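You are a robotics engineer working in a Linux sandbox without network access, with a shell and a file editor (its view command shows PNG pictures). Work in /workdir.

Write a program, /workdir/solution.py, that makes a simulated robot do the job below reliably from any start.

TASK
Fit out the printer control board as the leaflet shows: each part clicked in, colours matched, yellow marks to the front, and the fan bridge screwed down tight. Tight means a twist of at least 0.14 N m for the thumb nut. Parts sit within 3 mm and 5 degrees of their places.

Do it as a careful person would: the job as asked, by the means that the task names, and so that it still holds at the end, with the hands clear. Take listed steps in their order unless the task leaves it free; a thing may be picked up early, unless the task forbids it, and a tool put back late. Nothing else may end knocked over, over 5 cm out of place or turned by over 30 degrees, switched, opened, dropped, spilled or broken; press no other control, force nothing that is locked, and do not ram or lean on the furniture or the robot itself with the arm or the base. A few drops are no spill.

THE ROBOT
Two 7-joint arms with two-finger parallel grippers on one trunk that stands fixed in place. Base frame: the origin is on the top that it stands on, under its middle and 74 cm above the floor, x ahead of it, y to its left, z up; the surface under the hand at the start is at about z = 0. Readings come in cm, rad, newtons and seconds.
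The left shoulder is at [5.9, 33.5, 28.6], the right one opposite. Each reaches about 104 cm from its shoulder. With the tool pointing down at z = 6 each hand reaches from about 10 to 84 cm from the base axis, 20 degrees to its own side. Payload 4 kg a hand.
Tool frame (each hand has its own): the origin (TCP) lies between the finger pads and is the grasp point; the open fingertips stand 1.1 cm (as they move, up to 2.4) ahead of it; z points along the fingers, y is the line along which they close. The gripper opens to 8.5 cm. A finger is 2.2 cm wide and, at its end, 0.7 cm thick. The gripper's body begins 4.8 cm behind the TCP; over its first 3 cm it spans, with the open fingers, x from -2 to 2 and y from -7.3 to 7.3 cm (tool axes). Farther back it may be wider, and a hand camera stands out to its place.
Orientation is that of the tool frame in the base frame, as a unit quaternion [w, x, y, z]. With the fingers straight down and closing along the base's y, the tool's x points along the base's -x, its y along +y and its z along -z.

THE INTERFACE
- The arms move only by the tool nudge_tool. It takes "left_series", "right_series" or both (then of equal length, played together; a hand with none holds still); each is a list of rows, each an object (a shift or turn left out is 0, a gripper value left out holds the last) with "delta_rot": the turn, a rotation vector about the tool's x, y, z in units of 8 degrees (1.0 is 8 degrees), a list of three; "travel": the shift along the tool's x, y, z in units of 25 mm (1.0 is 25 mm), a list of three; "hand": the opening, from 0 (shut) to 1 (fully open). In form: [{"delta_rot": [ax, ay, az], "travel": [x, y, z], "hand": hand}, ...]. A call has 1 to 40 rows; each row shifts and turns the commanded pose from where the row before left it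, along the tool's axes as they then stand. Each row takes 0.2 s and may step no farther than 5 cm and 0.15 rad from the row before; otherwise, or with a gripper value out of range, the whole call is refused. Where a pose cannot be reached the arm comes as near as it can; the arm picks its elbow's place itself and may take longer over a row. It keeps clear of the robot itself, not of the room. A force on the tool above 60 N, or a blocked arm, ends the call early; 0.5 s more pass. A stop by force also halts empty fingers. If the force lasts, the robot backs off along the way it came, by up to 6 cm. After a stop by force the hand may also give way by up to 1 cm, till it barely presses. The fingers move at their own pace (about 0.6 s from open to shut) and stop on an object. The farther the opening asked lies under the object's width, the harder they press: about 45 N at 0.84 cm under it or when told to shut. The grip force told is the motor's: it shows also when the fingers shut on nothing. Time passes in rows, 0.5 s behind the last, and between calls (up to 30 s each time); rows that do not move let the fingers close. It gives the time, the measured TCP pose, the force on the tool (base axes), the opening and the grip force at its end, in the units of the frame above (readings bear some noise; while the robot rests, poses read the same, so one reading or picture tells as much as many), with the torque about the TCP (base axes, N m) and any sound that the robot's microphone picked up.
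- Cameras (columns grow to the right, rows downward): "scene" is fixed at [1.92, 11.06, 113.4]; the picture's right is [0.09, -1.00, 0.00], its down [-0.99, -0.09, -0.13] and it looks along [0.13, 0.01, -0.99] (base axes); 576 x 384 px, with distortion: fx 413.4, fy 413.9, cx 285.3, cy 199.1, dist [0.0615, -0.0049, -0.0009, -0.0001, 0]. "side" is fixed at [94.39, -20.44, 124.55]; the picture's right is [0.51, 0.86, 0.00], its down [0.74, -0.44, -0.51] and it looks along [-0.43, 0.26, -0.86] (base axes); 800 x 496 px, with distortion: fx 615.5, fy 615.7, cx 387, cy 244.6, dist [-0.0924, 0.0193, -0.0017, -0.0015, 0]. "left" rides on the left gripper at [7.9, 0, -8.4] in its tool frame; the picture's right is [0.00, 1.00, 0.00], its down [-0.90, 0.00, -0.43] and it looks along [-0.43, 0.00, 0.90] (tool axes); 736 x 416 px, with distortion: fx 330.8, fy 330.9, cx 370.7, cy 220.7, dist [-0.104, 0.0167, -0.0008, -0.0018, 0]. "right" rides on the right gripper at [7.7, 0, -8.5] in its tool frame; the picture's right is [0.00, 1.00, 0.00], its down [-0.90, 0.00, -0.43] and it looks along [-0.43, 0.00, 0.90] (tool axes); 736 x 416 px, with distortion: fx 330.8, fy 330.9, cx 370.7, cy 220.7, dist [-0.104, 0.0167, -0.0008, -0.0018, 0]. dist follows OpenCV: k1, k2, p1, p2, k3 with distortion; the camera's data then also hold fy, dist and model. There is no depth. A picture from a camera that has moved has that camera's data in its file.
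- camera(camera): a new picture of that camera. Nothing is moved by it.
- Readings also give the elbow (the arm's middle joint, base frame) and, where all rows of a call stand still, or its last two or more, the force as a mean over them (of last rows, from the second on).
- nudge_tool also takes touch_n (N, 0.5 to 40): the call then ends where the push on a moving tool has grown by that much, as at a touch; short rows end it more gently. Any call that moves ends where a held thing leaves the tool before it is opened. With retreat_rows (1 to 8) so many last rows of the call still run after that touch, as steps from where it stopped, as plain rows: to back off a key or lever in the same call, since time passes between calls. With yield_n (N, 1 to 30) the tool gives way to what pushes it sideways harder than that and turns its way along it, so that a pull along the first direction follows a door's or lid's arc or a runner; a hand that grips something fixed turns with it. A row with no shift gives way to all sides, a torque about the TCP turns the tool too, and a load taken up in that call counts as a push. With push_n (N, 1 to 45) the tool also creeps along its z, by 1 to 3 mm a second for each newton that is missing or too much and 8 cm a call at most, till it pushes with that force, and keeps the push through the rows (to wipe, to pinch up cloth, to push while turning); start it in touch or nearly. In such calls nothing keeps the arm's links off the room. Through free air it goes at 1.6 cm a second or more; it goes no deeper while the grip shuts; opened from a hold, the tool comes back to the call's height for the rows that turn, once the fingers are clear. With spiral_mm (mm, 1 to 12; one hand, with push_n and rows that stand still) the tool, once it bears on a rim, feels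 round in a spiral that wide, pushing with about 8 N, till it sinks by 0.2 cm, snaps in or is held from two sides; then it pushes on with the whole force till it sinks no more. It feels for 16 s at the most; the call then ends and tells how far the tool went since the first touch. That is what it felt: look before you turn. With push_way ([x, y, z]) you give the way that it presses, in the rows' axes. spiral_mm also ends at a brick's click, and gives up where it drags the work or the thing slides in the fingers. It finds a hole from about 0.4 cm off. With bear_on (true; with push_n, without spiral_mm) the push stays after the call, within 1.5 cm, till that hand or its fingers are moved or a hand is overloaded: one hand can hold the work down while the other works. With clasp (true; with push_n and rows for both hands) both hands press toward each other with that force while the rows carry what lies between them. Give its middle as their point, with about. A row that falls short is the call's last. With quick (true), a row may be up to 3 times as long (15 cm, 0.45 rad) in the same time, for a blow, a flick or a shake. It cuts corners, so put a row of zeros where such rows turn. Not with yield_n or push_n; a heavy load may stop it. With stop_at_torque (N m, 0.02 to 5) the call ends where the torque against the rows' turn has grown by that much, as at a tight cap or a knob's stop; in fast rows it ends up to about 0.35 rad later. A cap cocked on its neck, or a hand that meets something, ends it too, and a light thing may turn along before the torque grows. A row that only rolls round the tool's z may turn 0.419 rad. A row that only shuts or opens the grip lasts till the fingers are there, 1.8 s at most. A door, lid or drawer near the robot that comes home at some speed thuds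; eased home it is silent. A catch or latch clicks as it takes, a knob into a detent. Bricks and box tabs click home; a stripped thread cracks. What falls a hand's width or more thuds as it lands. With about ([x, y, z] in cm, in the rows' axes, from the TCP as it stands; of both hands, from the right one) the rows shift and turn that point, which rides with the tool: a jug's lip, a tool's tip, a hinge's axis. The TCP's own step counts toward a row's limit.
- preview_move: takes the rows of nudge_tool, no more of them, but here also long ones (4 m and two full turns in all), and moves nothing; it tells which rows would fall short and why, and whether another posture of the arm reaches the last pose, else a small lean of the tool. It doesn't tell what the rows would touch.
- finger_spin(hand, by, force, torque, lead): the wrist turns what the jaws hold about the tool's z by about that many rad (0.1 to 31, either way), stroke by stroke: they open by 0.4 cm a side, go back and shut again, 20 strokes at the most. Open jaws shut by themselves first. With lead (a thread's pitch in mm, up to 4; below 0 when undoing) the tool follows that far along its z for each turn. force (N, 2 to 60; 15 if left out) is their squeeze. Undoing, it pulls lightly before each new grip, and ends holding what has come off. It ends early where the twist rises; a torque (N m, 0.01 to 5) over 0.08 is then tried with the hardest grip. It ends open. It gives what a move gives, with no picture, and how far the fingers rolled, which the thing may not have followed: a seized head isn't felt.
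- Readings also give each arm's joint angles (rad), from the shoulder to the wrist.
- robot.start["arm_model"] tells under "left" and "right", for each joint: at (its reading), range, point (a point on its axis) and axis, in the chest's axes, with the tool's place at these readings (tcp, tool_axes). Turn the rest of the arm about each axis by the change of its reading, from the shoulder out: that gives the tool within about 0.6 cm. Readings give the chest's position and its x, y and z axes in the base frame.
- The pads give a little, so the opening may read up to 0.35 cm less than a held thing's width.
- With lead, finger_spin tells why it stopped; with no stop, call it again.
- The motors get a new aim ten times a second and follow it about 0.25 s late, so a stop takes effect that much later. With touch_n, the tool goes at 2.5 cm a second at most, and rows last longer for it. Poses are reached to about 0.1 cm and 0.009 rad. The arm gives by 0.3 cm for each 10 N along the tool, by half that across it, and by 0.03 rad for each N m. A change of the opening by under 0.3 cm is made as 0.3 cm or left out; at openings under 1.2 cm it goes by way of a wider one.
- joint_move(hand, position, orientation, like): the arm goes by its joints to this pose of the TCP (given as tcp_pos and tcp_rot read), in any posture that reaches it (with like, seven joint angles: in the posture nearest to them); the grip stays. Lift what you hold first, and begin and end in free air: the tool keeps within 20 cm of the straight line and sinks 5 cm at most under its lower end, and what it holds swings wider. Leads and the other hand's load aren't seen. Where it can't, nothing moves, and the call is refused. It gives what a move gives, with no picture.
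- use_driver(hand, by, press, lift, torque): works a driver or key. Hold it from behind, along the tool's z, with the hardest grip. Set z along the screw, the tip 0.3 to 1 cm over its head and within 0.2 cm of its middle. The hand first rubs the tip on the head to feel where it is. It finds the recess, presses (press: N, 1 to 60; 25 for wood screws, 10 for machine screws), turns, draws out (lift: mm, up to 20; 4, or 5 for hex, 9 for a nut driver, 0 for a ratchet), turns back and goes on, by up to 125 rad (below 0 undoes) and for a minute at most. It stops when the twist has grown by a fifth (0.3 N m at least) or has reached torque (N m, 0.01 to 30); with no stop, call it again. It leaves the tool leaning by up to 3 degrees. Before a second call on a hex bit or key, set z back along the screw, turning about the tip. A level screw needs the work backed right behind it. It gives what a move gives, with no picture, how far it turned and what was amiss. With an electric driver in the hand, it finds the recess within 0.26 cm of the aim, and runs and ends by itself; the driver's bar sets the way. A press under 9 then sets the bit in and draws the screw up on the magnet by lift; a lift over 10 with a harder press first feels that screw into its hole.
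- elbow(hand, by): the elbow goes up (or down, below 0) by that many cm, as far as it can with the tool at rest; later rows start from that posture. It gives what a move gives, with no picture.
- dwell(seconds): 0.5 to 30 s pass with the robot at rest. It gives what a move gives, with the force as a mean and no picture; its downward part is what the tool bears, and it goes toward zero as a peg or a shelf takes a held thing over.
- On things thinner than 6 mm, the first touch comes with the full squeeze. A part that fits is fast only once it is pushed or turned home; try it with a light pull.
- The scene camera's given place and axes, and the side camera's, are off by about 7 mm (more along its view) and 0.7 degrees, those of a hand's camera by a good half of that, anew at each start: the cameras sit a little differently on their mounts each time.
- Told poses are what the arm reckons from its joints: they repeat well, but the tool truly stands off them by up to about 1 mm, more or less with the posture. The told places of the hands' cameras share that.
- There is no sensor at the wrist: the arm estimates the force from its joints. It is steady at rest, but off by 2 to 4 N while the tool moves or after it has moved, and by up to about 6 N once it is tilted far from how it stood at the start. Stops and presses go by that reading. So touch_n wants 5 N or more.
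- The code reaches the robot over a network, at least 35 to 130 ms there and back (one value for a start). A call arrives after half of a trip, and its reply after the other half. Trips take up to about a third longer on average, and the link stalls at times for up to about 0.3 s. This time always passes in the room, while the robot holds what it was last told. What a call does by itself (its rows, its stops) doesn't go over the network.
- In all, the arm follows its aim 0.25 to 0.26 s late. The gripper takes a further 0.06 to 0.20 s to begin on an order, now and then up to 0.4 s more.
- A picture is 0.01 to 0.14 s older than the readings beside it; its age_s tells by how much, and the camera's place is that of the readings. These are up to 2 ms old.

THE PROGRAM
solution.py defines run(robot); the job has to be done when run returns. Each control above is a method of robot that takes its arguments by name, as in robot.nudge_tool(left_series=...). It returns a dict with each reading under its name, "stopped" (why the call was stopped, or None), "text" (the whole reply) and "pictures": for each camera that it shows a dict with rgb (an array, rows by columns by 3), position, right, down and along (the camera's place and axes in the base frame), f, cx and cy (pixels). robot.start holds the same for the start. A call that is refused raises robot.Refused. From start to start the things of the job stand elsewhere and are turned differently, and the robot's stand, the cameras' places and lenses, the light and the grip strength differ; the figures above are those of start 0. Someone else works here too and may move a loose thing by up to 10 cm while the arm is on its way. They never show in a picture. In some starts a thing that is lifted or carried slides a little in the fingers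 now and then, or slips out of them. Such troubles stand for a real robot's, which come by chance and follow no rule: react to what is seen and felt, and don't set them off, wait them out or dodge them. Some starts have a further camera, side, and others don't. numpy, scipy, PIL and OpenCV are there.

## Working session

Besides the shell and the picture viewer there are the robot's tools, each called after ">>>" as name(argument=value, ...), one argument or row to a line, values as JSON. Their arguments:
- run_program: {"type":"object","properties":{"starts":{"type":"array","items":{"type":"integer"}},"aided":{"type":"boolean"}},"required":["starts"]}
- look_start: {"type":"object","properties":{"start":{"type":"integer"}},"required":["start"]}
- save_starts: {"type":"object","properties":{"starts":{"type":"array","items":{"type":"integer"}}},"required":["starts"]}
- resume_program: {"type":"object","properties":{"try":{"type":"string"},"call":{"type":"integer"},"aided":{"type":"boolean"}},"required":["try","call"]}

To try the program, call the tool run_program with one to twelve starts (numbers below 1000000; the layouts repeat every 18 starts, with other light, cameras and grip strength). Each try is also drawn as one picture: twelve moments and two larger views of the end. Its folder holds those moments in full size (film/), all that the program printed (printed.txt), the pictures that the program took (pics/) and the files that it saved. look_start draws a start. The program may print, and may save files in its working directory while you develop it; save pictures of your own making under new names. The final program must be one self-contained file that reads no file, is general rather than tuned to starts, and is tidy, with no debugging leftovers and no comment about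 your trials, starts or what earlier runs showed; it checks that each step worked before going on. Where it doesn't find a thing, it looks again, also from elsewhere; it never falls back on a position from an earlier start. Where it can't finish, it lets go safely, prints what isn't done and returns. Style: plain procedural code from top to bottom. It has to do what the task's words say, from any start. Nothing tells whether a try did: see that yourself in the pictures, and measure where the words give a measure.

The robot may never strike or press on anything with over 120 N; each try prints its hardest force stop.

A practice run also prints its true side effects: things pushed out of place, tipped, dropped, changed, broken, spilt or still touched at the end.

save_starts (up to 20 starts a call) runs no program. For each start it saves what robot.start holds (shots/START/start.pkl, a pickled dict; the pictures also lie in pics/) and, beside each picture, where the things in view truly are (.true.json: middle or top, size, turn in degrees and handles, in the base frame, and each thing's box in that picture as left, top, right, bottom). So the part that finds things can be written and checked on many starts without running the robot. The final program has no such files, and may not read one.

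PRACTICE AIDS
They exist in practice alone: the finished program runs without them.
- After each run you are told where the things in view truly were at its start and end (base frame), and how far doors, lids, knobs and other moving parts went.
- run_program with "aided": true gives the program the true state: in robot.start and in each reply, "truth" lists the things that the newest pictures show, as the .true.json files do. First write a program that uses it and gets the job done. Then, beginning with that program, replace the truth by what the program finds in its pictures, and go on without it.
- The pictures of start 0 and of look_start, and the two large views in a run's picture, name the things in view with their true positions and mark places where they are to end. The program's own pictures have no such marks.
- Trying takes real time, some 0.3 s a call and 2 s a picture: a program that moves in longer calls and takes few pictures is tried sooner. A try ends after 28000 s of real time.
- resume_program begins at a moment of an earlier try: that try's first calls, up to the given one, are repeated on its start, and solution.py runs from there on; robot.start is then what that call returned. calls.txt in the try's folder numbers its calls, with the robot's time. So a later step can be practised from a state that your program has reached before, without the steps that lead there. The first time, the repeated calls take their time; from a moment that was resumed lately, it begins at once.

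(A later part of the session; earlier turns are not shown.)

```bash
cd /workdir/dev; cat src/00_head.py src/05_dbg.py src/10_geometry.py src/19_table.py src/20_paints.py src/21_models.py src/22_parts.py
```

```text
"""Fit out the printer control board with two arms and their hand cameras.

Lengths are in cm, angles in rad, and poses are 4 x 4 matrices in the base frame unless their
name says otherwise. A part's own z points up and its yellow mark to -y once it is fitted.
"""
import itertools
from types import SimpleNamespace as Record

import cv2
import numpy as np
from scipy.spatial import ConvexHull
from scipy.spatial.transform import Rotation
import pickle, time, os
T0 = time.time(); LOG = []; CLOCK = [0.0]
def log(*a):
    s = ' '.join(np.array2string(x, precision=2, suppress_small=True, max_line_width=200) if isinstance(x, np.ndarray) else ('%.2f' % x if isinstance(x, (float, np.floating)) else str(x)) for x in a)
    with open('log.txt', 'a') as f: f.write('[%4.0f|%4.0f] %s\n' % (CLOCK[0], time.time() - T0, s))
def log_reply(cell, reply):
    if 'clock' in reply: CLOCK[0] = reply['clock']
    extra = {k: v for k, v in reply.items() if not any(k.endswith(e) for e in ('_tcp_pos', '_tcp_rot', '_contact_force', '_wrist_torque', '_finger_gap', '_gripper_force', 'joint angles', '_elbow')) and k not in ('text', 'clock', 'chest position', 'chest axes', 'truth', 'pictures', 'arm_model') and 'joints allow' not in k and 'mean force' not in k and not k.startswith('stopped in') and v}
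    if extra: log('   reply', extra)
    if reply.get('truth'): cell.truth = reply['truth']
def dump(name, obj):
    with open('dump.pkl', 'ab') as f: pickle.dump((name, CLOCK[0], obj), f)
def packview(v):
    d = dict(vars(v)); d['mount'] = v.mount.copy()
    d['hiders'] = [(dict(vars(t), cache={}), f) for t, f in v.hiders]; d.pop('cache', None)
    return d
def save_cell(cell, name):
    def plain(o, memo={}):
        return o
    robot = cell.robot; cell.robot = None
    seeds = [(h.__dict__.pop('seeds', None), h.__dict__.pop('seed_tools', None)) for h in cell.hands]
    with open(name + '.pkl', 'wb') as f: pickle.dump(cell, f)
    cell.robot = robot
    for h, (a, b) in zip(cell.hands, seeds):
        if a is not None: h.seeds, h.seed_tools = a, b
    log('saved', name, 'calls', CALLS[0])
def load_cell(robot, path):
    cell = pickle.load(open(path, 'rb')); cell.robot = robot
    if robot is not None: note_readings(cell, robot.start)
    return cell
CALLS = [0]


# ---------------------------------------------------------------- geometry

X, Y, Z = np.eye(3)
DEG = np.pi / 180
DOWN = np.diag([-1.0, 1.0, -1.0])


def unit(v):
    return v / np.maximum(np.linalg.norm(v, axis=-1, keepdims=True), 1e-12)


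def turn(vector):
    """Rotation matrices for one rotation vector or many."""
    vector = np.array(vector, float)
    return Rotation.from_rotvec(vector.reshape(-1, 3)).as_matrix().reshape(vector.shape + (3,))


def turn_vector(rot):
    return Rotation.from_matrix(rot.reshape(-1, 3, 3)).as_rotvec().reshape(rot.shape[:-1])


def angle_between(a, b):
    return np.arccos(np.clip(((a * b).sum((-1, -2)) - 1) / 2, -1, 1))


def pose(rot=np.eye(3), at=(0, 0, 0)):
    rot, at = np.asarray(rot), np.asarray(at)
    result = np.zeros(np.broadcast_shapes(rot.shape[:-2], at.shape[:-1]) + (4, 4))
    result[..., :3, :3], result[..., :3, 3], result[..., 3, 3] = rot, at, 1
    return result


def shift(x=0.0, y=0.0, z=0.0):
    return pose(at=(x, y, z))


def twist(six):
    return pose(turn(six[..., 3:6]), six[..., :3])


def inverse(frame):
    rot = np.swapaxes(frame[..., :3, :3], -1, -2)
    return pose(rot, -(rot @ frame[..., :3, 3:])[..., 0])


def carry(frame, points):
    """Points given in a frame, in the axes that the frame stands in."""
    if frame.ndim == 2:
        return points @ frame[:3, :3].T + frame[:3, 3]
    return points @ np.swapaxes(frame[..., :3, :3], -1, -2) + frame[..., None, :3, 3]


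def sphere_points(count):
    k = np.arange(count) + 0.5
    z = 1 - 2 * k / count
    return np.stack([np.sqrt(1 - z * z) * np.cos(2.39996 * k), np.sqrt(1 - z * z) * np.sin(2.39996 * k), z], 1)


def box(paint, x, y, low, high, width, depth):
    return paint, (x, y, (low + high) / 2), (width / 2, depth / 2, (high - low) / 2), False


def rod(paint, x, y, low, high, diameter):
    return paint, (x, y, (low + high) / 2), (diameter / 2, diameter / 2, (high - low) / 2), True


def shape(solids):
    """A rigid thing made of upright boxes and rods, each in one paint."""
    paint, middle, half, is_round = zip(*solids)
    return Record(paint=np.array([PAINT_NAMES.index(p) for p in paint]), middle=np.array(middle, float),
                  half=np.array(half, float), round=np.array(is_round), cache={})


def is_ring(thing):
    return thing.round.all()


def is_reversible(thing):
    """Whether a thing is the same upside down."""
    return is_ring(thing) and np.ptp(thing.middle[:, 2]) < 0.01


def bounds(thing):
    return (thing.middle - thing.half).min(0), (thing.middle + thing.half).max(0)


def cast(thing, origin, rays):
    """How far each ray goes till it meets the thing, and the solid that it meets (-1 for none)."""
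    start = (origin[..., None, :] - thing.middle).astype(np.float32)
    way = np.where(np.abs(rays) < 1e-7, 1e-7, rays)[:, None, :].astype(np.float32)
    half = thing.half.astype(np.float32)
    centre = [-start[..., k] / way[..., k] for k in range(3)]
    spread = [half[:, k] / np.abs(way[..., k]) for k in range(3)]
    near = np.maximum(centre[0] - spread[0], centre[1] - spread[1])
    far = np.minimum(centre[0] + spread[0], centre[1] + spread[1])
    if thing.round.any():
        ox, oy, dx, dy = start[..., thing.round, 0], start[..., thing.round, 1], way[..., 0], way[..., 1]
        flat = dx * dx + dy * dy
        chord = (flat * half[thing.round, 0] ** 2 - (ox * dy - oy * dx) ** 2) / flat ** 2
        chord = np.sign(chord) * np.sqrt(np.abs(chord))
        near[:, thing.round] = -(ox * dx + oy * dy) / flat - chord
        far[:, thing.round] = -(ox * dx + oy * dy) / flat + chord
    near, far = np.maximum(near, centre[2] - spread[2]), np.minimum(far, centre[2] + spread[2])
    near = np.where((near <= far) & (far > 0), near, np.inf)
    reach = near.min(1)
    return reach, np.where(np.isfinite(reach), near.argmin(1), -1)


def distance_to(thing, points):
    """Signed distance from points in the thing's frame to its surface."""
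    offset = np.abs(points[:, None, :].astype(np.float32) - thing.middle.astype(np.float32))
    x, y, z = (offset[..., k] - thing.half[:, k].astype(np.float32) for k in range(3))
    if thing.round.any():
        x[:, thing.round] = np.hypot(offset[:, thing.round, 0], offset[:, thing.round, 1]) - thing.half[thing.round, 0]
        y[:, thing.round] = -9
    outside = np.sqrt(np.maximum(x, 0) ** 2 + np.maximum(y, 0) ** 2 + np.maximum(z, 0) ** 2)
    return (outside + np.minimum(np.maximum(np.maximum(x, y), z), 0)).min(1)


def cell_middles(half, step):
    count = max(1, int(round(2 * half / step)))
    return (np.arange(count) + 0.5) / count * 2 - 1


# ---------------------------------------------------------------- what things look like

# Each paint in four tones from shade to glare: red, green, blue and its two spreads in hue (per cent).
PAINTS = {
    "wood": ((98, 74, 45, 3, 6), (130, 101, 65, 3, 5), (174, 140, 95, 3, 3), (197, 168, 120, 3, 3)),
    "black": ((2, 1, 1, 16, 6), (12, 10, 8, 16, 16), (31, 27, 25, 10, 15), (72, 66, 61, 9, 21)),
    "white": ((94, 89, 80, 5, 5), (140, 137, 128, 5, 5), (208, 211, 207, 5, 5), (230, 238, 239, 5, 5)),
    "metal": ((75, 72, 68, 7, 10), (113, 113, 112, 5, 5), (186, 186, 184, 5, 5), (247, 262, 277, 5, 5)),
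    "grey": ((49, 47, 44, 5, 5), (62, 62, 60, 5, 5), (83, 84, 85, 5, 5), (119, 119, 119, 5, 5)),
    "board": ((4, 41, 11, 15, 7), (10, 58, 22, 17, 7), (32, 77, 41, 14, 7), (164, 188, 174, 6, 5)),
    "yellow": ((76, 49, 8, 8, 31), (117, 86, 24, 5, 26), (222, 198, 70, 5, 11), (248, 224, 92, 5, 6)),
    "brass": ((73, 40, 3, 9, 28), (104, 71, 15, 9, 22), (177, 135, 43, 5, 10), (261, 242, 112, 5, 11)),
    "red": ((41, 3, 2, 21, 11), (83, 16, 12, 34, 16), (145, 41, 39, 19, 7), (202, 104, 101, 15, 7)),
    "blue": ((5, 8, 30, 18, 19), (18, 28, 63, 31, 27), (45, 68, 131, 15, 12), (92, 111, 172, 6, 7)),
    "purple": ((14, 4, 16, 13, 20), (37, 17, 47, 11, 29), (77, 49, 110, 8, 17), (117, 93, 140, 5, 9)),
    "green": ((9, 32, 4, 36, 18), (21, 63, 22, 33, 9), (49, 119, 56, 11, 6), (71, 142, 78, 7, 5)),
    "orange": ((80, 23, 3, 9, 15), (116, 43, 9, 6, 13), (169, 80, 33, 5, 15), (215, 124, 67, 5, 6)),
    "teal": ((27, 82, 81, 23, 5), (34, 99, 99, 18, 5), (50, 120, 118, 10, 5), (68, 138, 136, 7, 5)),
    "navy": ((11, 11, 17, 9, 14), (19, 20, 28, 5, 15), (38, 37, 45, 6, 12), (79, 78, 85, 5, 20)),
    "pale": ((72, 49, 21, 3, 6), (111, 87, 54, 3, 6), (185, 159, 111, 3, 3), (211, 189, 139, 3, 3)),
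    "paper": ((71, 68, 56, 8, 6), (112, 105, 92, 6, 5), (175, 164, 148, 5, 5), (194, 189, 178, 5, 5)),
    "hole": ((6, 0, 0, 19, 5), (17, 3, 1, 33, 11), (41, 9, 1, 37, 25), (63, 55, 51, 17, 20)),
    "pins": ((29, 13, 2, 15, 17), (56, 36, 13, 6, 25), (118, 88, 42, 5, 18), (218, 190, 107, 5, 9)),
}
PAINT_NAMES = list(PAINTS) + ["vague", "open"]
WOOD, BLACK, PALE, PINS, VAGUE, OPEN = map(PAINT_NAMES.index, ("wood", "black", "pale", "pins", "vague", "open"))
PAINT_COLOURS = np.array([tones[2][:3] for tones in PAINTS.values()] + [(128, 128, 128)] * 2) / 255
LEVELS = 56


def hue_and_light(colours):
    red, green, blue = np.moveaxis(np.log(colours + 0.06), -1, 0)
    return np.stack([red - green, blue - green, (red + green + blue) / 3], -1).astype(np.float32)


def paint_table():
    """The likelihood of every colour under each paint."""
    levels = 1.5 * ((np.arange(LEVELS) + 0.5) / LEVELS) ** 2
    colours = hue_and_light(np.stack(np.meshgrid(levels, levels, levels, indexing="ij"), -1)).T.copy()
    table = []
    for tones in np.array(list(PAINTS.values())):
        stops = np.c_[hue_and_light(tones[:, :3] / 255), tones[:, 3:] / 100]
        stops = np.c_[stops, np.full(4, 0.06 + 0.05 * np.ptp(stops[:, 2]))].astype(np.float32)
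        total = 0
        for tone in np.concatenate([np.linspace(a, b, 4) for a, b in zip(stops, stops[1:])]):
            near = 1 / (1 + sum(((colours[k] - tone[k]) / tone[3 + k]) ** 2 for k in range(3)) / 5)
            total = total + (near * near) ** 2 / tone[3:].prod() / 12
        table.append(total.T)
    return np.stack(table + [np.mean(table, 0) + 1] * 2, -1).astype(np.float32)


PAINT_TABLE = paint_table()


def paint_odds(colours):
    index = (np.sqrt(np.clip(colours / 1.5, 0, 0.999)) * LEVELS).astype(int)
    return PAINT_TABLE[index[..., 0], index[..., 1], index[..., 2]]


def finger_tip(gap):
    """How far the fingertips stand ahead of the TCP."""
    return np.sqrt(5.75 ** 2 - (gap / 2 - 0.55) ** 2) - 3.32


def finger_shape(gap):
    tip, face = finger_tip(gap), gap / 2
    solids = [box("vague", 0, 0, -9, -4.8, 5, 9)]
    for side in (-1, 1):
        solids += [box("black", 0, side * (face + 0.06), tip - 3.75, tip, 2.2, 0.12),
                   box("grey", 0, side * (face + 0.41), tip - 3.75, tip, 2.2, 0.58),
                   box("vague", 0, side * (face + 1.0), tip - 4, tip - 0.6, 1.5, 0.6),
                   box("vague", 0, side * (face + 1.7), tip - 8, tip - 3.6, 3.6, 4.2)]
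    return shape(solids)


BOARD_HEIGHT = 1.6
SOCKET_TOP = 0.82
STUD_TOP = 4.75
DRIVER_PLACES = {"purple": -5.7, "red": -1.9, "blue": 1.9, "white": 5.7}


def board_shape():
    solids = [box("board", 0, 0, -0.16, 0, 21, 13), box("vague", 0, 0, -0.95, -0.16, 20, 12),
              box("grey", 0, 0, -BOARD_HEIGHT, -0.95, 23, 14.6), box("vague", 0, 0, -BOARD_HEIGHT, -0.952, 27.4, 2.4),
              box("yellow", -1.4, -5.95, 0, 0.004, 4.6, 0.8),
              box("vague", 3.4, -4.8, 0, 1.0, 2.3, 1.06), box("vague", 7.8, -4.8, 0, 1.002, 1.52, 0.8),
              box("orange", 7.8, -4.8, 0, 1.0, 1.78, 1.06)]
    for colour, x in DRIVER_PLACES.items():
        solids += [box("black", x + side * 0.64, 3.8, 0, SOCKET_TOP, 0.48, 2.27) for side in (-1, 1)]
        solids += [box("white" if colour == "white" else "vague", x, 1.9, 0, 0.004, 2.0, 1.1),
                   rod("black", x, 5.8, 0, 0.71, 0.55), rod("white", x, 5.8, 0.71, 0.72, 0.55)]
    for side in (-1, 1):
        solids += [box("black", -1.4 + side * 0.762, -2.2, 0, SOCKET_TOP, 0.49, 4.03),
                   box("black", 3.0 + side * 0.505, -0.8, 0, SOCKET_TOP, 0.56, 1.48),
                   box("black", -7.2, -2.6 + side * 1.8, 0, SOCKET_TOP, 2.0, 0.65),
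                   box("vague", -9.2, -2.6 + side * 1.8, 0, 0.004, 2.0, 1.1),
                   rod("vague", side * 9.2, 3.8, 0, STUD_TOP, 0.5), rod("vague", side * 12.7, 0, -0.95, -0.65, 0.95)]
    solids += [box("black", x, y, 0, 0.1, width, depth) for x, y, width, depth in (
        (-4.4, 0.2, 0.6, 0.5), (-4.4, -2.2, 0.8, 1.4), (6.2, 0.4, 1.0, 0.4), (7.8, -1.2, 1.2, 1.2))]
    return shape(solids)


def holder_shape():
    solids = [box("white", 0, 0, 0, 0.58, 19, 10)] + [rod("white", x, 2.6, 0.58, 1.8, 0.5) for x in (-7.15, -2.38)]
    for x, width, depth, height in ((-7.15, 2.2, 0.82, 1.25), (-2.38, 2.2, 0.82, 1.25),
                                    (2.4, 2.58, 1.36, 1.46), (7.12, 2.0, 1.36, 1.46)):
        solids += [box("white", x, -2.6, 0.58, height, width, depth),
                   box("grey", x, -2.6, 0.58, height + 0.003, width - 0.42, depth - 0.42)]
    return shape(solids)


BOARD, HOLDER = board_shape(), holder_shape()
TABLE = shape([box("wood", 0, 0, -5, 0, 900, 900)])
REST = shape([box("pale", 0, 0, 0, 0.4, 13, 1.1)] + [box("pale", x, 0, 0, 1.38, 1, 5.2) for x in (-7, 7)])
LEAFLET = shape([box("paper", 0, 0.2, 0, 29, 42, 0.4)])
LEAFLET_FOOT = shape([box("paper", 0, 9.65, 0, 0.5, 42, 19.3)] +
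                     [box("paper", 0, 10.5 + 0.3 * z, z, z + 4, 34, 15 - 0.6 * z) for z in (0, 4, 8, 12)])
LEAFLET_LEAN = pose(turn(-29.4 * DEG * X), (0, 0, 0.6))


def driver_shape(paint):
    solids = [box(paint, 0, 0, 0.25, 0.41, 1.52, 2.04), box(paint, 0, 0.25, 0.41, 1.7, 0.92, 1.2),
              box("yellow", 0, -0.84, 0.41, 0.43, 1.0, 0.3)]
    for x in (-0.635, 0.635):
        solids += [box("black", x, 0, 0, 0.25, 0.25, 2.04), box("pins", x, 0, -0.6, 0, 0.07, 1.85)]
    if paint == "white":
        solids.append(box("vague", 0, 0, 0.245, 0.25, 1.02, 1.9))
    return shape(solids)


def relay_shape():
    return shape([box("black", 0, 0, 0, 1.6, 1.58, 1.99), box("yellow", 0, -0.78, 1.6, 1.62, 1.4, 0.3),
                  box("vague", 0, 0.15, 1.6, 1.61, 1.3, 1.0)] +
                 [box("metal", x, 0, -0.63, 0, 0.06, 1.0) for x in (-0.505, 0.505)])


def processor_shape():
    solids = [box("navy", 0, 0, 0.25, 0.41, 1.8, 4.4), box("yellow", 0, -2.0, 0.41, 0.43, 1.2, 0.3)]
    for y, top, width, depth in ((0.6, 0.68, 1.18, 1.53), (1.92, 0.68, 0.7, 0.65)):
        solids += [box("navy", 0, y, 0.41, top - 0.01, width, depth), box("metal", 0, y, top - 0.01, top, width, depth)]
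    for x in (-0.762, 0.762):
        solids += [box("black", x, 0, 0, 0.25, 0.25, 3.81), box("pins", x, 0, -0.62, 0, 0.07, 3.63),
                   box("vague", x, 0, 0.41, 0.45, 0.16, 3.7)]
    return shape(solids)


def fuse_shape(paint):
    return shape([box(paint, 0, 0, 0, 1.12, 1.85, 0.38), box(paint, 0, 0, 1.12, 1.3, 1.91, 0.51)] +
                 [box("metal", x, 0, -0.64, 0, 0.5, 0.07) for x in (-0.46, 0.46)])


def terminal_shape(paint, width):
    return shape([box(paint, 0, 0, 0, 1.39, width, 1.4), box(paint, 0, 0, -0.81, 0, width - 0.18, 0.6),
                  box("yellow", 0, -0.52, 1.39, 1.41, width - 0.2, 0.27),
                  box("vague", 0, 0.1, 1.39, 1.4, width - 0.25, 0.35)])


def spacer_shape():
    return shape([rod("orange", 0, 0, 0, 3.4, 1.3), rod("hole", 0, 0, -0.003, 3.403, 0.65)])


def nut_shape():
    return shape([rod("brass", 0, 0, 0.4, 1.3, 2.15), rod("brass", 0, 0, 0, 0.4, 1.16),
                  rod("hole", 0, 0, -0.003, 1.303, 0.63)])


def bridge_shape():
    solids = [box("teal", 0, 0, 0, 0.4, 20.6, 4.4)]
    for side in (-1, 1):
        solids += [box("black", side * 3.8, 0, 0.4, 1.4, 4, 4), rod("white", side * 3.8, 0, 1.4, 1.41, 1.3),
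                   rod("hole", side * 9.2, 0, -0.003, 0.403, 0.74)]
    return shape(solids)
```

```bash
cd /workdir/dev; cat src/22_parts.py src/30_camera.py src/31_edges.py src/32_regions.py
```

```text
def driver_shape(paint):
    solids = [box(paint, 0, 0, 0.25, 0.41, 1.52, 2.04), box(paint, 0, 0.25, 0.41, 1.7, 0.92, 1.2),
              box("yellow", 0, -0.84, 0.41, 0.43, 1.0, 0.3)]
    for x in (-0.635, 0.635):
        solids += [box("black", x, 0, 0, 0.25, 0.25, 2.04), box("pins", x, 0, -0.6, 0, 0.07, 1.85)]
    if paint == "white":
        solids.append(box("vague", 0, 0, 0.245, 0.25, 1.02, 1.9))
    return shape(solids)


def relay_shape():
    return shape([box("black", 0, 0, 0, 1.6, 1.58, 1.99), box("yellow", 0, -0.78, 1.6, 1.62, 1.4, 0.3),
                  box("vague", 0, 0.15, 1.6, 1.61, 1.3, 1.0)] +
                 [box("metal", x, 0, -0.63, 0, 0.06, 1.0) for x in (-0.505, 0.505)])


def processor_shape():
    solids = [box("navy", 0, 0, 0.25, 0.41, 1.8, 4.4), box("yellow", 0, -2.0, 0.41, 0.43, 1.2, 0.3)]
    for y, top, width, depth in ((0.6, 0.68, 1.18, 1.53), (1.92, 0.68, 0.7, 0.65)):
        solids += [box("navy", 0, y, 0.41, top - 0.01, width, depth), box("metal", 0, y, top - 0.01, top, width, depth)]
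    for x in (-0.762, 0.762):
        solids += [box("black", x, 0, 0, 0.25, 0.25, 3.81), box("pins", x, 0, -0.62, 0, 0.07, 3.63),
                   box("vague", x, 0, 0.41, 0.45, 0.16, 3.7)]
    return shape(solids)


def fuse_shape(paint):
    return shape([box(paint, 0, 0, 0, 1.12, 1.85, 0.38), box(paint, 0, 0, 1.12, 1.3, 1.91, 0.51)] +
                 [box("metal", x, 0, -0.64, 0, 0.5, 0.07) for x in (-0.46, 0.46)])


def terminal_shape(paint, width):
    return shape([box(paint, 0, 0, 0, 1.39, width, 1.4), box(paint, 0, 0, -0.81, 0, width - 0.18, 0.6),
                  box("yellow", 0, -0.52, 1.39, 1.41, width - 0.2, 0.27),
                  box("vague", 0, 0.1, 1.39, 1.4, width - 0.25, 0.35)])


def spacer_shape():
    return shape([rod("orange", 0, 0, 0, 3.4, 1.3), rod("hole", 0, 0, -0.003, 3.403, 0.65)])


def nut_shape():
    return shape([rod("brass", 0, 0, 0.4, 1.3, 2.15), rod("brass", 0, 0, 0, 0.4, 1.16),
                  rod("hole", 0, 0, -0.003, 1.303, 0.63)])


def bridge_shape():
    solids = [box("teal", 0, 0, 0, 0.4, 20.6, 4.4)]
    for side in (-1, 1):
        solids += [box("black", side * 3.8, 0, 0.4, 1.4, 4, 4), rod("white", side * 3.8, 0, 1.4, 1.41, 1.3),
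                   rod("hole", side * 9.2, 0, -0.003, 0.403, 0.74)]
    return shape(solids)


# ---------------------------------------------------------------- pictures

def make_view(picture, mount):
    """A picture with its camera's data. mount is the shared correction of that camera's place."""
    axes = np.stack([picture[k] for k in ("right", "down", "along")], 1)
    told = pose(Rotation.from_matrix(axes).as_matrix(), np.array(picture["position"], float))
    return Record(image=np.ascontiguousarray(picture["rgb"]), told=told, mount=mount, hiders=[],
                  focal=np.array([picture["f"], picture.get("fy", picture["f"])], float),
                  centre=np.array([picture["cx"], picture["cy"]], float),
                  lens=np.array(picture.get("dist", np.zeros(5)), float))


def table_gain(image, usual, tolerance):
    """Factors that bring the wood in a picture to its true colour; the usual ones if it shows too little wood."""
    tint = np.log((image[::3, ::3].reshape(-1, 3) + 0.5) * usual / PAINT_COLOURS[WOOD])
    wood = tint[(np.abs(tint - tint[:, 1:2]).max(1) < tolerance) & (tint[:, 1] > -0.7)]
    if len(wood) < 0.06 * len(tint):
        return usual.astype(np.float32)
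    return (usual / np.exp(np.median(wood - wood[:, 1:2], 0) + np.percentile(wood[:, 1], 60))).astype(np.float32)


def camera_pose(view):
    return view.told @ twist(view.mount)


def project(view, points, camera=None):
    """Pixels and depths of base-frame points."""
    camera = camera_pose(view) if camera is None else camera
    seen = (points - camera[:3, 3]) @ camera[:3, :3]
    depth = seen[..., 2]
    x, y = (np.clip(seen[..., k] / np.maximum(depth, 1e-3), -1.8, 1.8) for k in (0, 1))
    k1, k2, p1, p2, k3 = view.lens
    r2 = x * x + y * y
    gain = 1 + r2 * (k1 + r2 * (k2 + r2 * k3))
    bent = np.stack([x * gain + 2 * p1 * x * y + p2 * (r2 + 2 * x * x),
                     y * gain + 2 * p2 * x * y + p1 * (r2 + 2 * y * y)], -1)
    return bent * view.focal + view.centre, depth


def pixel_rays(view, pixels):
    matrix = np.array([[view.focal[0], 0, view.centre[0]], [0, view.focal[1], view.centre[1]], [0, 0, 1]])
    flat = cv2.undistortPoints(np.asarray(pixels, float).reshape(-1, 1, 2), matrix, view.lens)[:, 0]
    return unit(np.c_[flat, np.ones(len(flat))]) @ camera_pose(view)[:3, :3].T


def in_picture(view, pixel, depth, margin):
    size = np.array(view.image.shape[1::-1]) - 1
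    return (depth > 1) & (pixel >= margin).all(-1) & (pixel <= size - margin).all(-1)


def sample(image, pixel):
    return cv2.remap(image, pixel.astype(np.float32), None, cv2.INTER_LINEAR,
                     borderMode=cv2.BORDER_REPLICATE).astype(np.float32)


def edge_points(thing, eye, step):
    """Points on the outlines of the thing's solids as seen from an eye: solid, place in it, direction."""
    solids, places, directions = [], [], []
    for k, half in enumerate(thing.half):
        if thing.round[k]:
            angle = np.pi * cell_middles(np.pi * half[0], min(step, half[0]))
            ring = np.stack([np.cos(angle), np.sin(angle), 0 * angle], 1)
            lines = [(ring + side * Z, np.cross(Z, ring)) for side in (-1, 1)]
            across = unit(np.cross(Z, eye - thing.middle[k] + 1e-6 * X))
            lines += [(side * across + cell_middles(half[2], step)[:, None] * Z, Z) for side in (-1, 1)]
        else:
            lines = [(cell_middles(half[i], step)[:, None] * a + s * b + t * c, a)
                     for i, (a, b, c) in enumerate(((X, Y, Z), (Y, Z, X), (Z, X, Y))) if half[i] > 0.1
                     for s in (-1, 1) for t in (-1, 1)]
        for place, direction in lines:
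            solids.append(np.full(len(place), k))
            places.append(place)
            directions.append(np.broadcast_to(direction, place.shape))
    return np.concatenate(solids), np.concatenate(places), np.concatenate(directions)


def paint_along(thing, frame, eye, rays, hiders):
    """Range and paint that each ray meets first; hiders are (thing, pose) pairs, and OPEN is none."""
    reach, paint = np.full(len(rays), np.inf), np.full(len(rays), OPEN)
    own = np.zeros(len(rays), bool)
    for k, (other, other_frame) in enumerate([(thing, frame)] + list(hiders)):
        low, high = bounds(other)
        middle, radius = carry(other_frame, (low + high) / 2) - eye, np.linalg.norm(high - low) / 2
        near = np.flatnonzero(middle @ middle - np.maximum(rays @ middle, 0) ** 2 < radius ** 2)
        if len(near):
            far, solid = cast(other, carry(inverse(other_frame), eye), rays[near] @ other_frame[:3, :3])
            hit = far < reach[near]
            reach[near[hit]], paint[near[hit]], own[near[hit]] = far[hit], other.paint[solid[hit]], k == 0
    return reach, paint, own


def match_edges(view, thing, frame, search, step, hiders):
    """Pair points on the thing's colour edges with the nearest fitting edge in the picture."""
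    camera = camera_pose(view)
    eye = camera[:3, 3]
    solid, place, direction = edge_points(thing, carry(inverse(frame), eye), step)
    local = thing.middle[solid] + thing.half[solid] * place
    points = carry(frame, local)
    pixel, depth = project(view, points, camera)
    keep = in_picture(view, pixel, depth, search + 3)
    keep[keep] = paint_along(thing, frame, eye, unit(points[keep] - eye), hiders)[0] > \
        np.linalg.norm(points[keep] - eye, axis=1) - 0.04
    solid, place, local, points, pixel, depth = (a[keep] for a in (solid, place, local, points, pixel, depth))
    direction = direction[keep] @ frame[:3, :3].T
    sideways = unit(np.cross(points - eye, direction)) * depth[:, None] / view.focal[0]
    sides = [paint_along(thing, frame, eye, unit(points + by * sideways - eye), hiders)
             for by in (-2.0, -0.7, 0.7, 2.0)]
    before, after = sides[1][1], sides[2][1]
    bend = np.minimum(sides[0][0], 999) + np.minimum(sides[3][0], 999) - 2 * np.linalg.norm(points - eye, axis=1)
    crease = sides[1][2] & sides[2][2] & (np.abs(bend) > 2 * depth / view.focal[0])
    keep = ((before != after) | crease) & (sides[0][1] == before) & (sides[3][1] == after)
    keep &= (sides[1][2] | (before == OPEN)) & (sides[2][2] | (after == OPEN)) | \
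        (sides[1][2] & (sides[2][0] > sides[1][0])) | (sides[2][2] & (sides[1][0] > sides[2][0]))
    keep &= ~np.isin(before, (PINS, VAGUE)) & ~np.isin(after, (PINS, VAGUE))
    if not keep.any():
        return None
    solid, place, local, points, pixel, direction, sideways, before, after = (
        a[keep] for a in (solid, place, local, points, pixel, direction, sideways, before, after))
    along = unit(project(view, points + 0.01 * direction, camera)[0] - pixel)
    normal = np.stack([-along[:, 1], along[:, 0]], 1)
    normal *= np.sign(((project(view, points + sideways, camera)[0] - pixel) * normal).sum(1))[:, None]
    offsets = np.arange(-search - 2, search + 2.1, 0.5)
    line = pixel[:, None] + offsets[:, None] * normal[:, None]
    profile = sum(sample(view.image, line + by * along[:, None]) for by in (-1, 0, 1)) * view.gain / 3
    first = np.where((before == OPEN)[:, None], profile[:, :3].mean(1), PAINT_COLOURS[before])
    second = np.where((after == OPEN)[:, None], profile[:, -3:].mean(1), PAINT_COLOURS[after])
    crease = before == after
    profile = profile ** 2 / (profile.max(1, keepdims=True) + profile.min(1, keepdims=True) + 0.01)
    rise = ((profile[:, 4:] - profile[:, :-4]) * unit(second - first * ~crease[:, None])[:, None]).sum(2)
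    rise[crease] = np.abs(rise[crease])
    offsets = offsets[2:-2]
    peaks = (rise[:, 1:-1] >= rise[:, :-2]) & (rise[:, 1:-1] > rise[:, 2:])
    best = (np.where(peaks, rise[:, 1:-1], 0) * np.exp(-0.5 * (offsets[1:-1] / search) ** 2)).argmax(1) + 1
    row = np.arange(len(best))
    left, top, right = rise[row, best - 1], rise[row, best], rise[row, best + 1]
    found = offsets[best] + 0.25 * (left - right) / np.minimum(left - 2 * top + right, -1e-6)
    weight = np.where(peaks[row, best - 1], np.clip((top - 0.02) / 0.12, 0, 1), 0)
    return Record(view=view, solid=solid, place=place, local=local, normal=normal, weight=weight, crease=crease,
                  target=(pixel * normal).sum(1) + np.clip(found, -search - 1, search + 1))


def edge_errors(match, frame, camera):
    return (project(match.view, carry(frame, match.local), camera)[0] * match.normal).sum(1) - match.target


def solve(errors, weight, start, spread, scale, mean=0.0):
    """Robust least squares for pixel errors, with a normal prior of the given spread on each unknown."""
    value = np.array(start, float)
    base = errors(value)
    slope = np.stack([(errors(value + 1e-4 * e) - base) / 1e-4 for e in np.eye(len(value))], 1)
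    change = np.zeros(len(value))
    for soft in (3 * scale, 2 * scale, scale, scale, scale):
        trust = weight / (1 + ((base + slope @ change) / soft) ** 2) ** 2
        change = -np.linalg.solve(slope.T @ (trust[:, None] * slope) + np.diag(1 / np.square(spread)),
                                  slope.T @ (trust * base) + (value - mean) / np.square(spread))
    return value + change


def fit_edges(thing, frame, views, searches, step, spread=(0.5, 0.5, 0.5, 0.2, 0.2, 0.2), axes=None, known=()):
    """Refine a pose till the thing's edges lie on those in the views. Gives it with the last matches.

    The spread tells how far it may shift along and turn about the axes, its own if none are given."""
    hinge = pose(frame[:3, :3] if axes is None else axes, carry(frame, np.mean(bounds(thing), 0)))
    rest, change, matches = inverse(hinge) @ frame, np.zeros(6), []
    for search in searches:
        matches = [m for m in (match_edges(v, thing, frame, search, step, v.hiders + list(known)) for v in views) if m]
        if not matches:
            break
        cameras = [camera_pose(m.view) for m in matches]
        change = solve(lambda six: np.concatenate([edge_errors(m, hinge @ twist(six) @ rest, c)
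                                                   for m, c in zip(matches, cameras)]),
                       np.concatenate([m.weight for m in matches]), change, np.array(spread), 0.3 * search + 0.2)
        frame = hinge @ twist(change) @ rest
    return frame, matches


def edge_agreement(matches, frame, doubt=1):
    """The share of the expected edge points that have a clear edge within a pixel; doubt counts as so many more."""
    if not matches:
        return 0.0
    agree = np.concatenate([(m.weight * (np.abs(edge_errors(m, frame, camera_pose(m.view))) < 1))[~m.crease]
                            for m in matches])
    return float(agree.sum() / (len(agree) + doubt))


def directions_index(ways):
    """The cell of a 24 x 12 grid on the sphere that each direction falls into."""
    around = (np.arctan2(ways[..., 1], ways[..., 0]) / (2 * np.pi) % 1 * 24).astype(int) % 24
    return around * 12 + (np.arccos(np.clip(ways[..., 2], -1, 1)) / np.pi * 11.999).astype(int)


def surface_of(thing):
    """Points over the thing's surface, their paints, and the area that each shows in each direction."""
    if "surface" in thing.cache:
        return thing.cache["surface"]
    low, high = bounds(thing)
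    step = np.sqrt(((high - low) * np.roll(high - low, 1)).sum() / 200)
    points, normals, areas, paints = [], [], [], []
    for paint, middle, half, is_round in zip(thing.paint, thing.middle, thing.half, thing.round):
        for axis in (2,) if is_round else range(3):
            first, second = np.eye(3)[[axis - 1, axis - 2]] * half
            grid = np.array(list(itertools.product(cell_middles(first.max(), step), cell_middles(second.max(), step))))
            area = 4 * first.max() * second.max() / len(grid)
            grid = grid[np.linalg.norm(grid, axis=1) < (1 if is_round else 2)]
            for normal in np.eye(3)[axis] * [[-1], [1]]:
                points.append(middle + normal * half + grid @ np.array([first, second]))
                normals.append(np.tile(normal, (len(grid), 1)))
                areas.append(np.full(len(grid), area))
        if is_round:
            grid = np.array(list(itertools.product(cell_middles(np.pi * half[0], step), cell_middles(half[2], step))))
            normals.append(np.c_[np.cos(np.pi * grid[:, 0]), np.sin(np.pi * grid[:, 0]), np.zeros(len(grid))])
            points.append(middle + (normals[-1] + grid[:, 1:] * Z) * half)
            areas.append(np.full(len(grid), 4 * np.pi * half[0] * half[2] / len(grid)))
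        paints += [paint] * (sum(map(len, points)) - len(paints))
    points, normals, areas, paints = (*map(np.concatenate, (points, normals, areas)), np.array(paints))
    outer = (distance_to(thing, points + 0.002 * normals) > 0) & (paints != VAGUE) & (areas > 0.1 * step ** 2)
    points, normals, areas, paints = points[outer], normals[outer], areas[outer], paints[outer]
    shown = []
    for around, down in itertools.product((np.arange(24) + 0.5) * np.pi / 12, (np.arange(12) + 0.5) * np.pi / 12):
        way = np.array([np.cos(around) * np.sin(down), np.sin(around) * np.sin(down), np.cos(down)])
        free = cast(thing, points + 0.002 * normals, np.tile(way, (len(points), 1)))[1] < 0
        shown.append(free * areas * np.maximum(normals @ way, 0))
    thing.cache["surface"] = points.astype(np.float32), paints, np.array(shown, np.float32)
    return thing.cache["surface"]


def evidence(view, centre, radius, known):
    """A close-up of the view around a point, telling for each paint how much better than the known
    things it explains each pixel, and how far off those things are."""
    eye = camera_pose(view)[:3, 3]
    distance, way = np.linalg.norm(centre - eye), unit(centre - eye)
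    across = unit(np.cross(camera_pose(view)[:3, 1], way))
    axes = np.stack([across, np.cross(way, across), way], 1)
    span = radius / np.sqrt(max(distance ** 2 - radius ** 2, 0.3 * distance ** 2))
    size = int(np.clip(2 * span * view.focal[0], 24, 110))
    line = span * cell_middles(size / 2, 1)
    rays = unit(np.stack([*np.meshgrid(line, line), np.ones((size, size))], -1)) @ axes.T
    pixel, depth = project(view, eye + distance * rays)
    reach, paint, _ = paint_along(TABLE, pose(), eye, rays.reshape(-1, 3), view.hiders + known)
    reach = np.where(in_picture(view, pixel, depth, 1).ravel(), reach * (rays @ way).ravel(), 0)
    gain = cv2.GaussianBlur(gain_over(view, pixel, paint).reshape(size, size, -1), (0, 0), 0.7).reshape(size * size, -1)
    return Record(camera=inverse(pose(axes, eye)), size=size, focal=size / 2 / span, gain=gain,
                  distance=np.float32(distance), reach=reach.astype(np.float32), weight=min(1.0, 22 / distance) ** 2,
                  share=(reach.reshape(size, size)[size // 3:-size // 3, size // 3:-size // 3] > distance - radius).mean())


def region_score(thing, frames, closeups):
    """For each pose, the evidence over the area that the thing would show, and that area."""
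    points, paints, shown = surface_of(thing)
    total, area = np.zeros(len(frames)), np.zeros(len(frames))
    middle = np.mean(bounds(thing), 0)
    for closeup in closeups:
        seen = (closeup.camera @ frames).astype(np.float32)
        x, y, depth = (seen[:, k, :3] @ points.T + seen[:, k, 3:] for k in range(3))
        column, row = (np.clip(v * closeup.focal / np.maximum(depth, 1) + closeup.size / 2, 0, closeup.size - 1)
                       .astype(np.int32) for v in (x, y))
        index = row * closeup.size + column
        weight = shown[directions_index(unit(inverse(seen)[:, :3, 3] - middle))] * (closeup.reach[index] > depth - 0.3)
        weight *= (closeup.distance / np.maximum(depth, 1)) ** 2
        total += closeup.weight * (weight * closeup.gain[index, paints]).sum(1)
        area += closeup.weight * weight.sum(1)
    return total, area


def climb(score, frames, pivot, spread, keep, rounds=9, tries=14):
    """Improve many poses by ever smaller random shifts and turns (base axes), dropping the weaker ones."""
    random = np.random.default_rng(2)
    values = score(frames)
    counts = np.geomspace(len(frames), min(keep, len(frames)), rounds).round().astype(int)
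    for count, scale in zip(counts, np.geomspace(1, 0.15, rounds)):
        best = np.argsort(-values)[:count]
        frames, values = frames[best], values[best]
        steps = random.normal(size=(count, tries * max(1, 12 // count), 6)) * np.array(spread) * scale
        steps[:, ::2, 3:] *= 0.3
        rots = turn(steps[..., 3:]) @ frames[:, None, :3, :3]
        moved = pose(rots, carry(frames, pivot[None]) + steps[..., :3] - rots @ pivot)
        scores = score(moved.reshape(-1, 4, 4)).reshape(count, -1)
        better = scores.max(1) > values
        frames[better], values[better] = moved[np.arange(count), scores.argmax(1)][better], scores.max(1)[better]
    order = np.argsort(-values)
    return frames[order], values[order]
```

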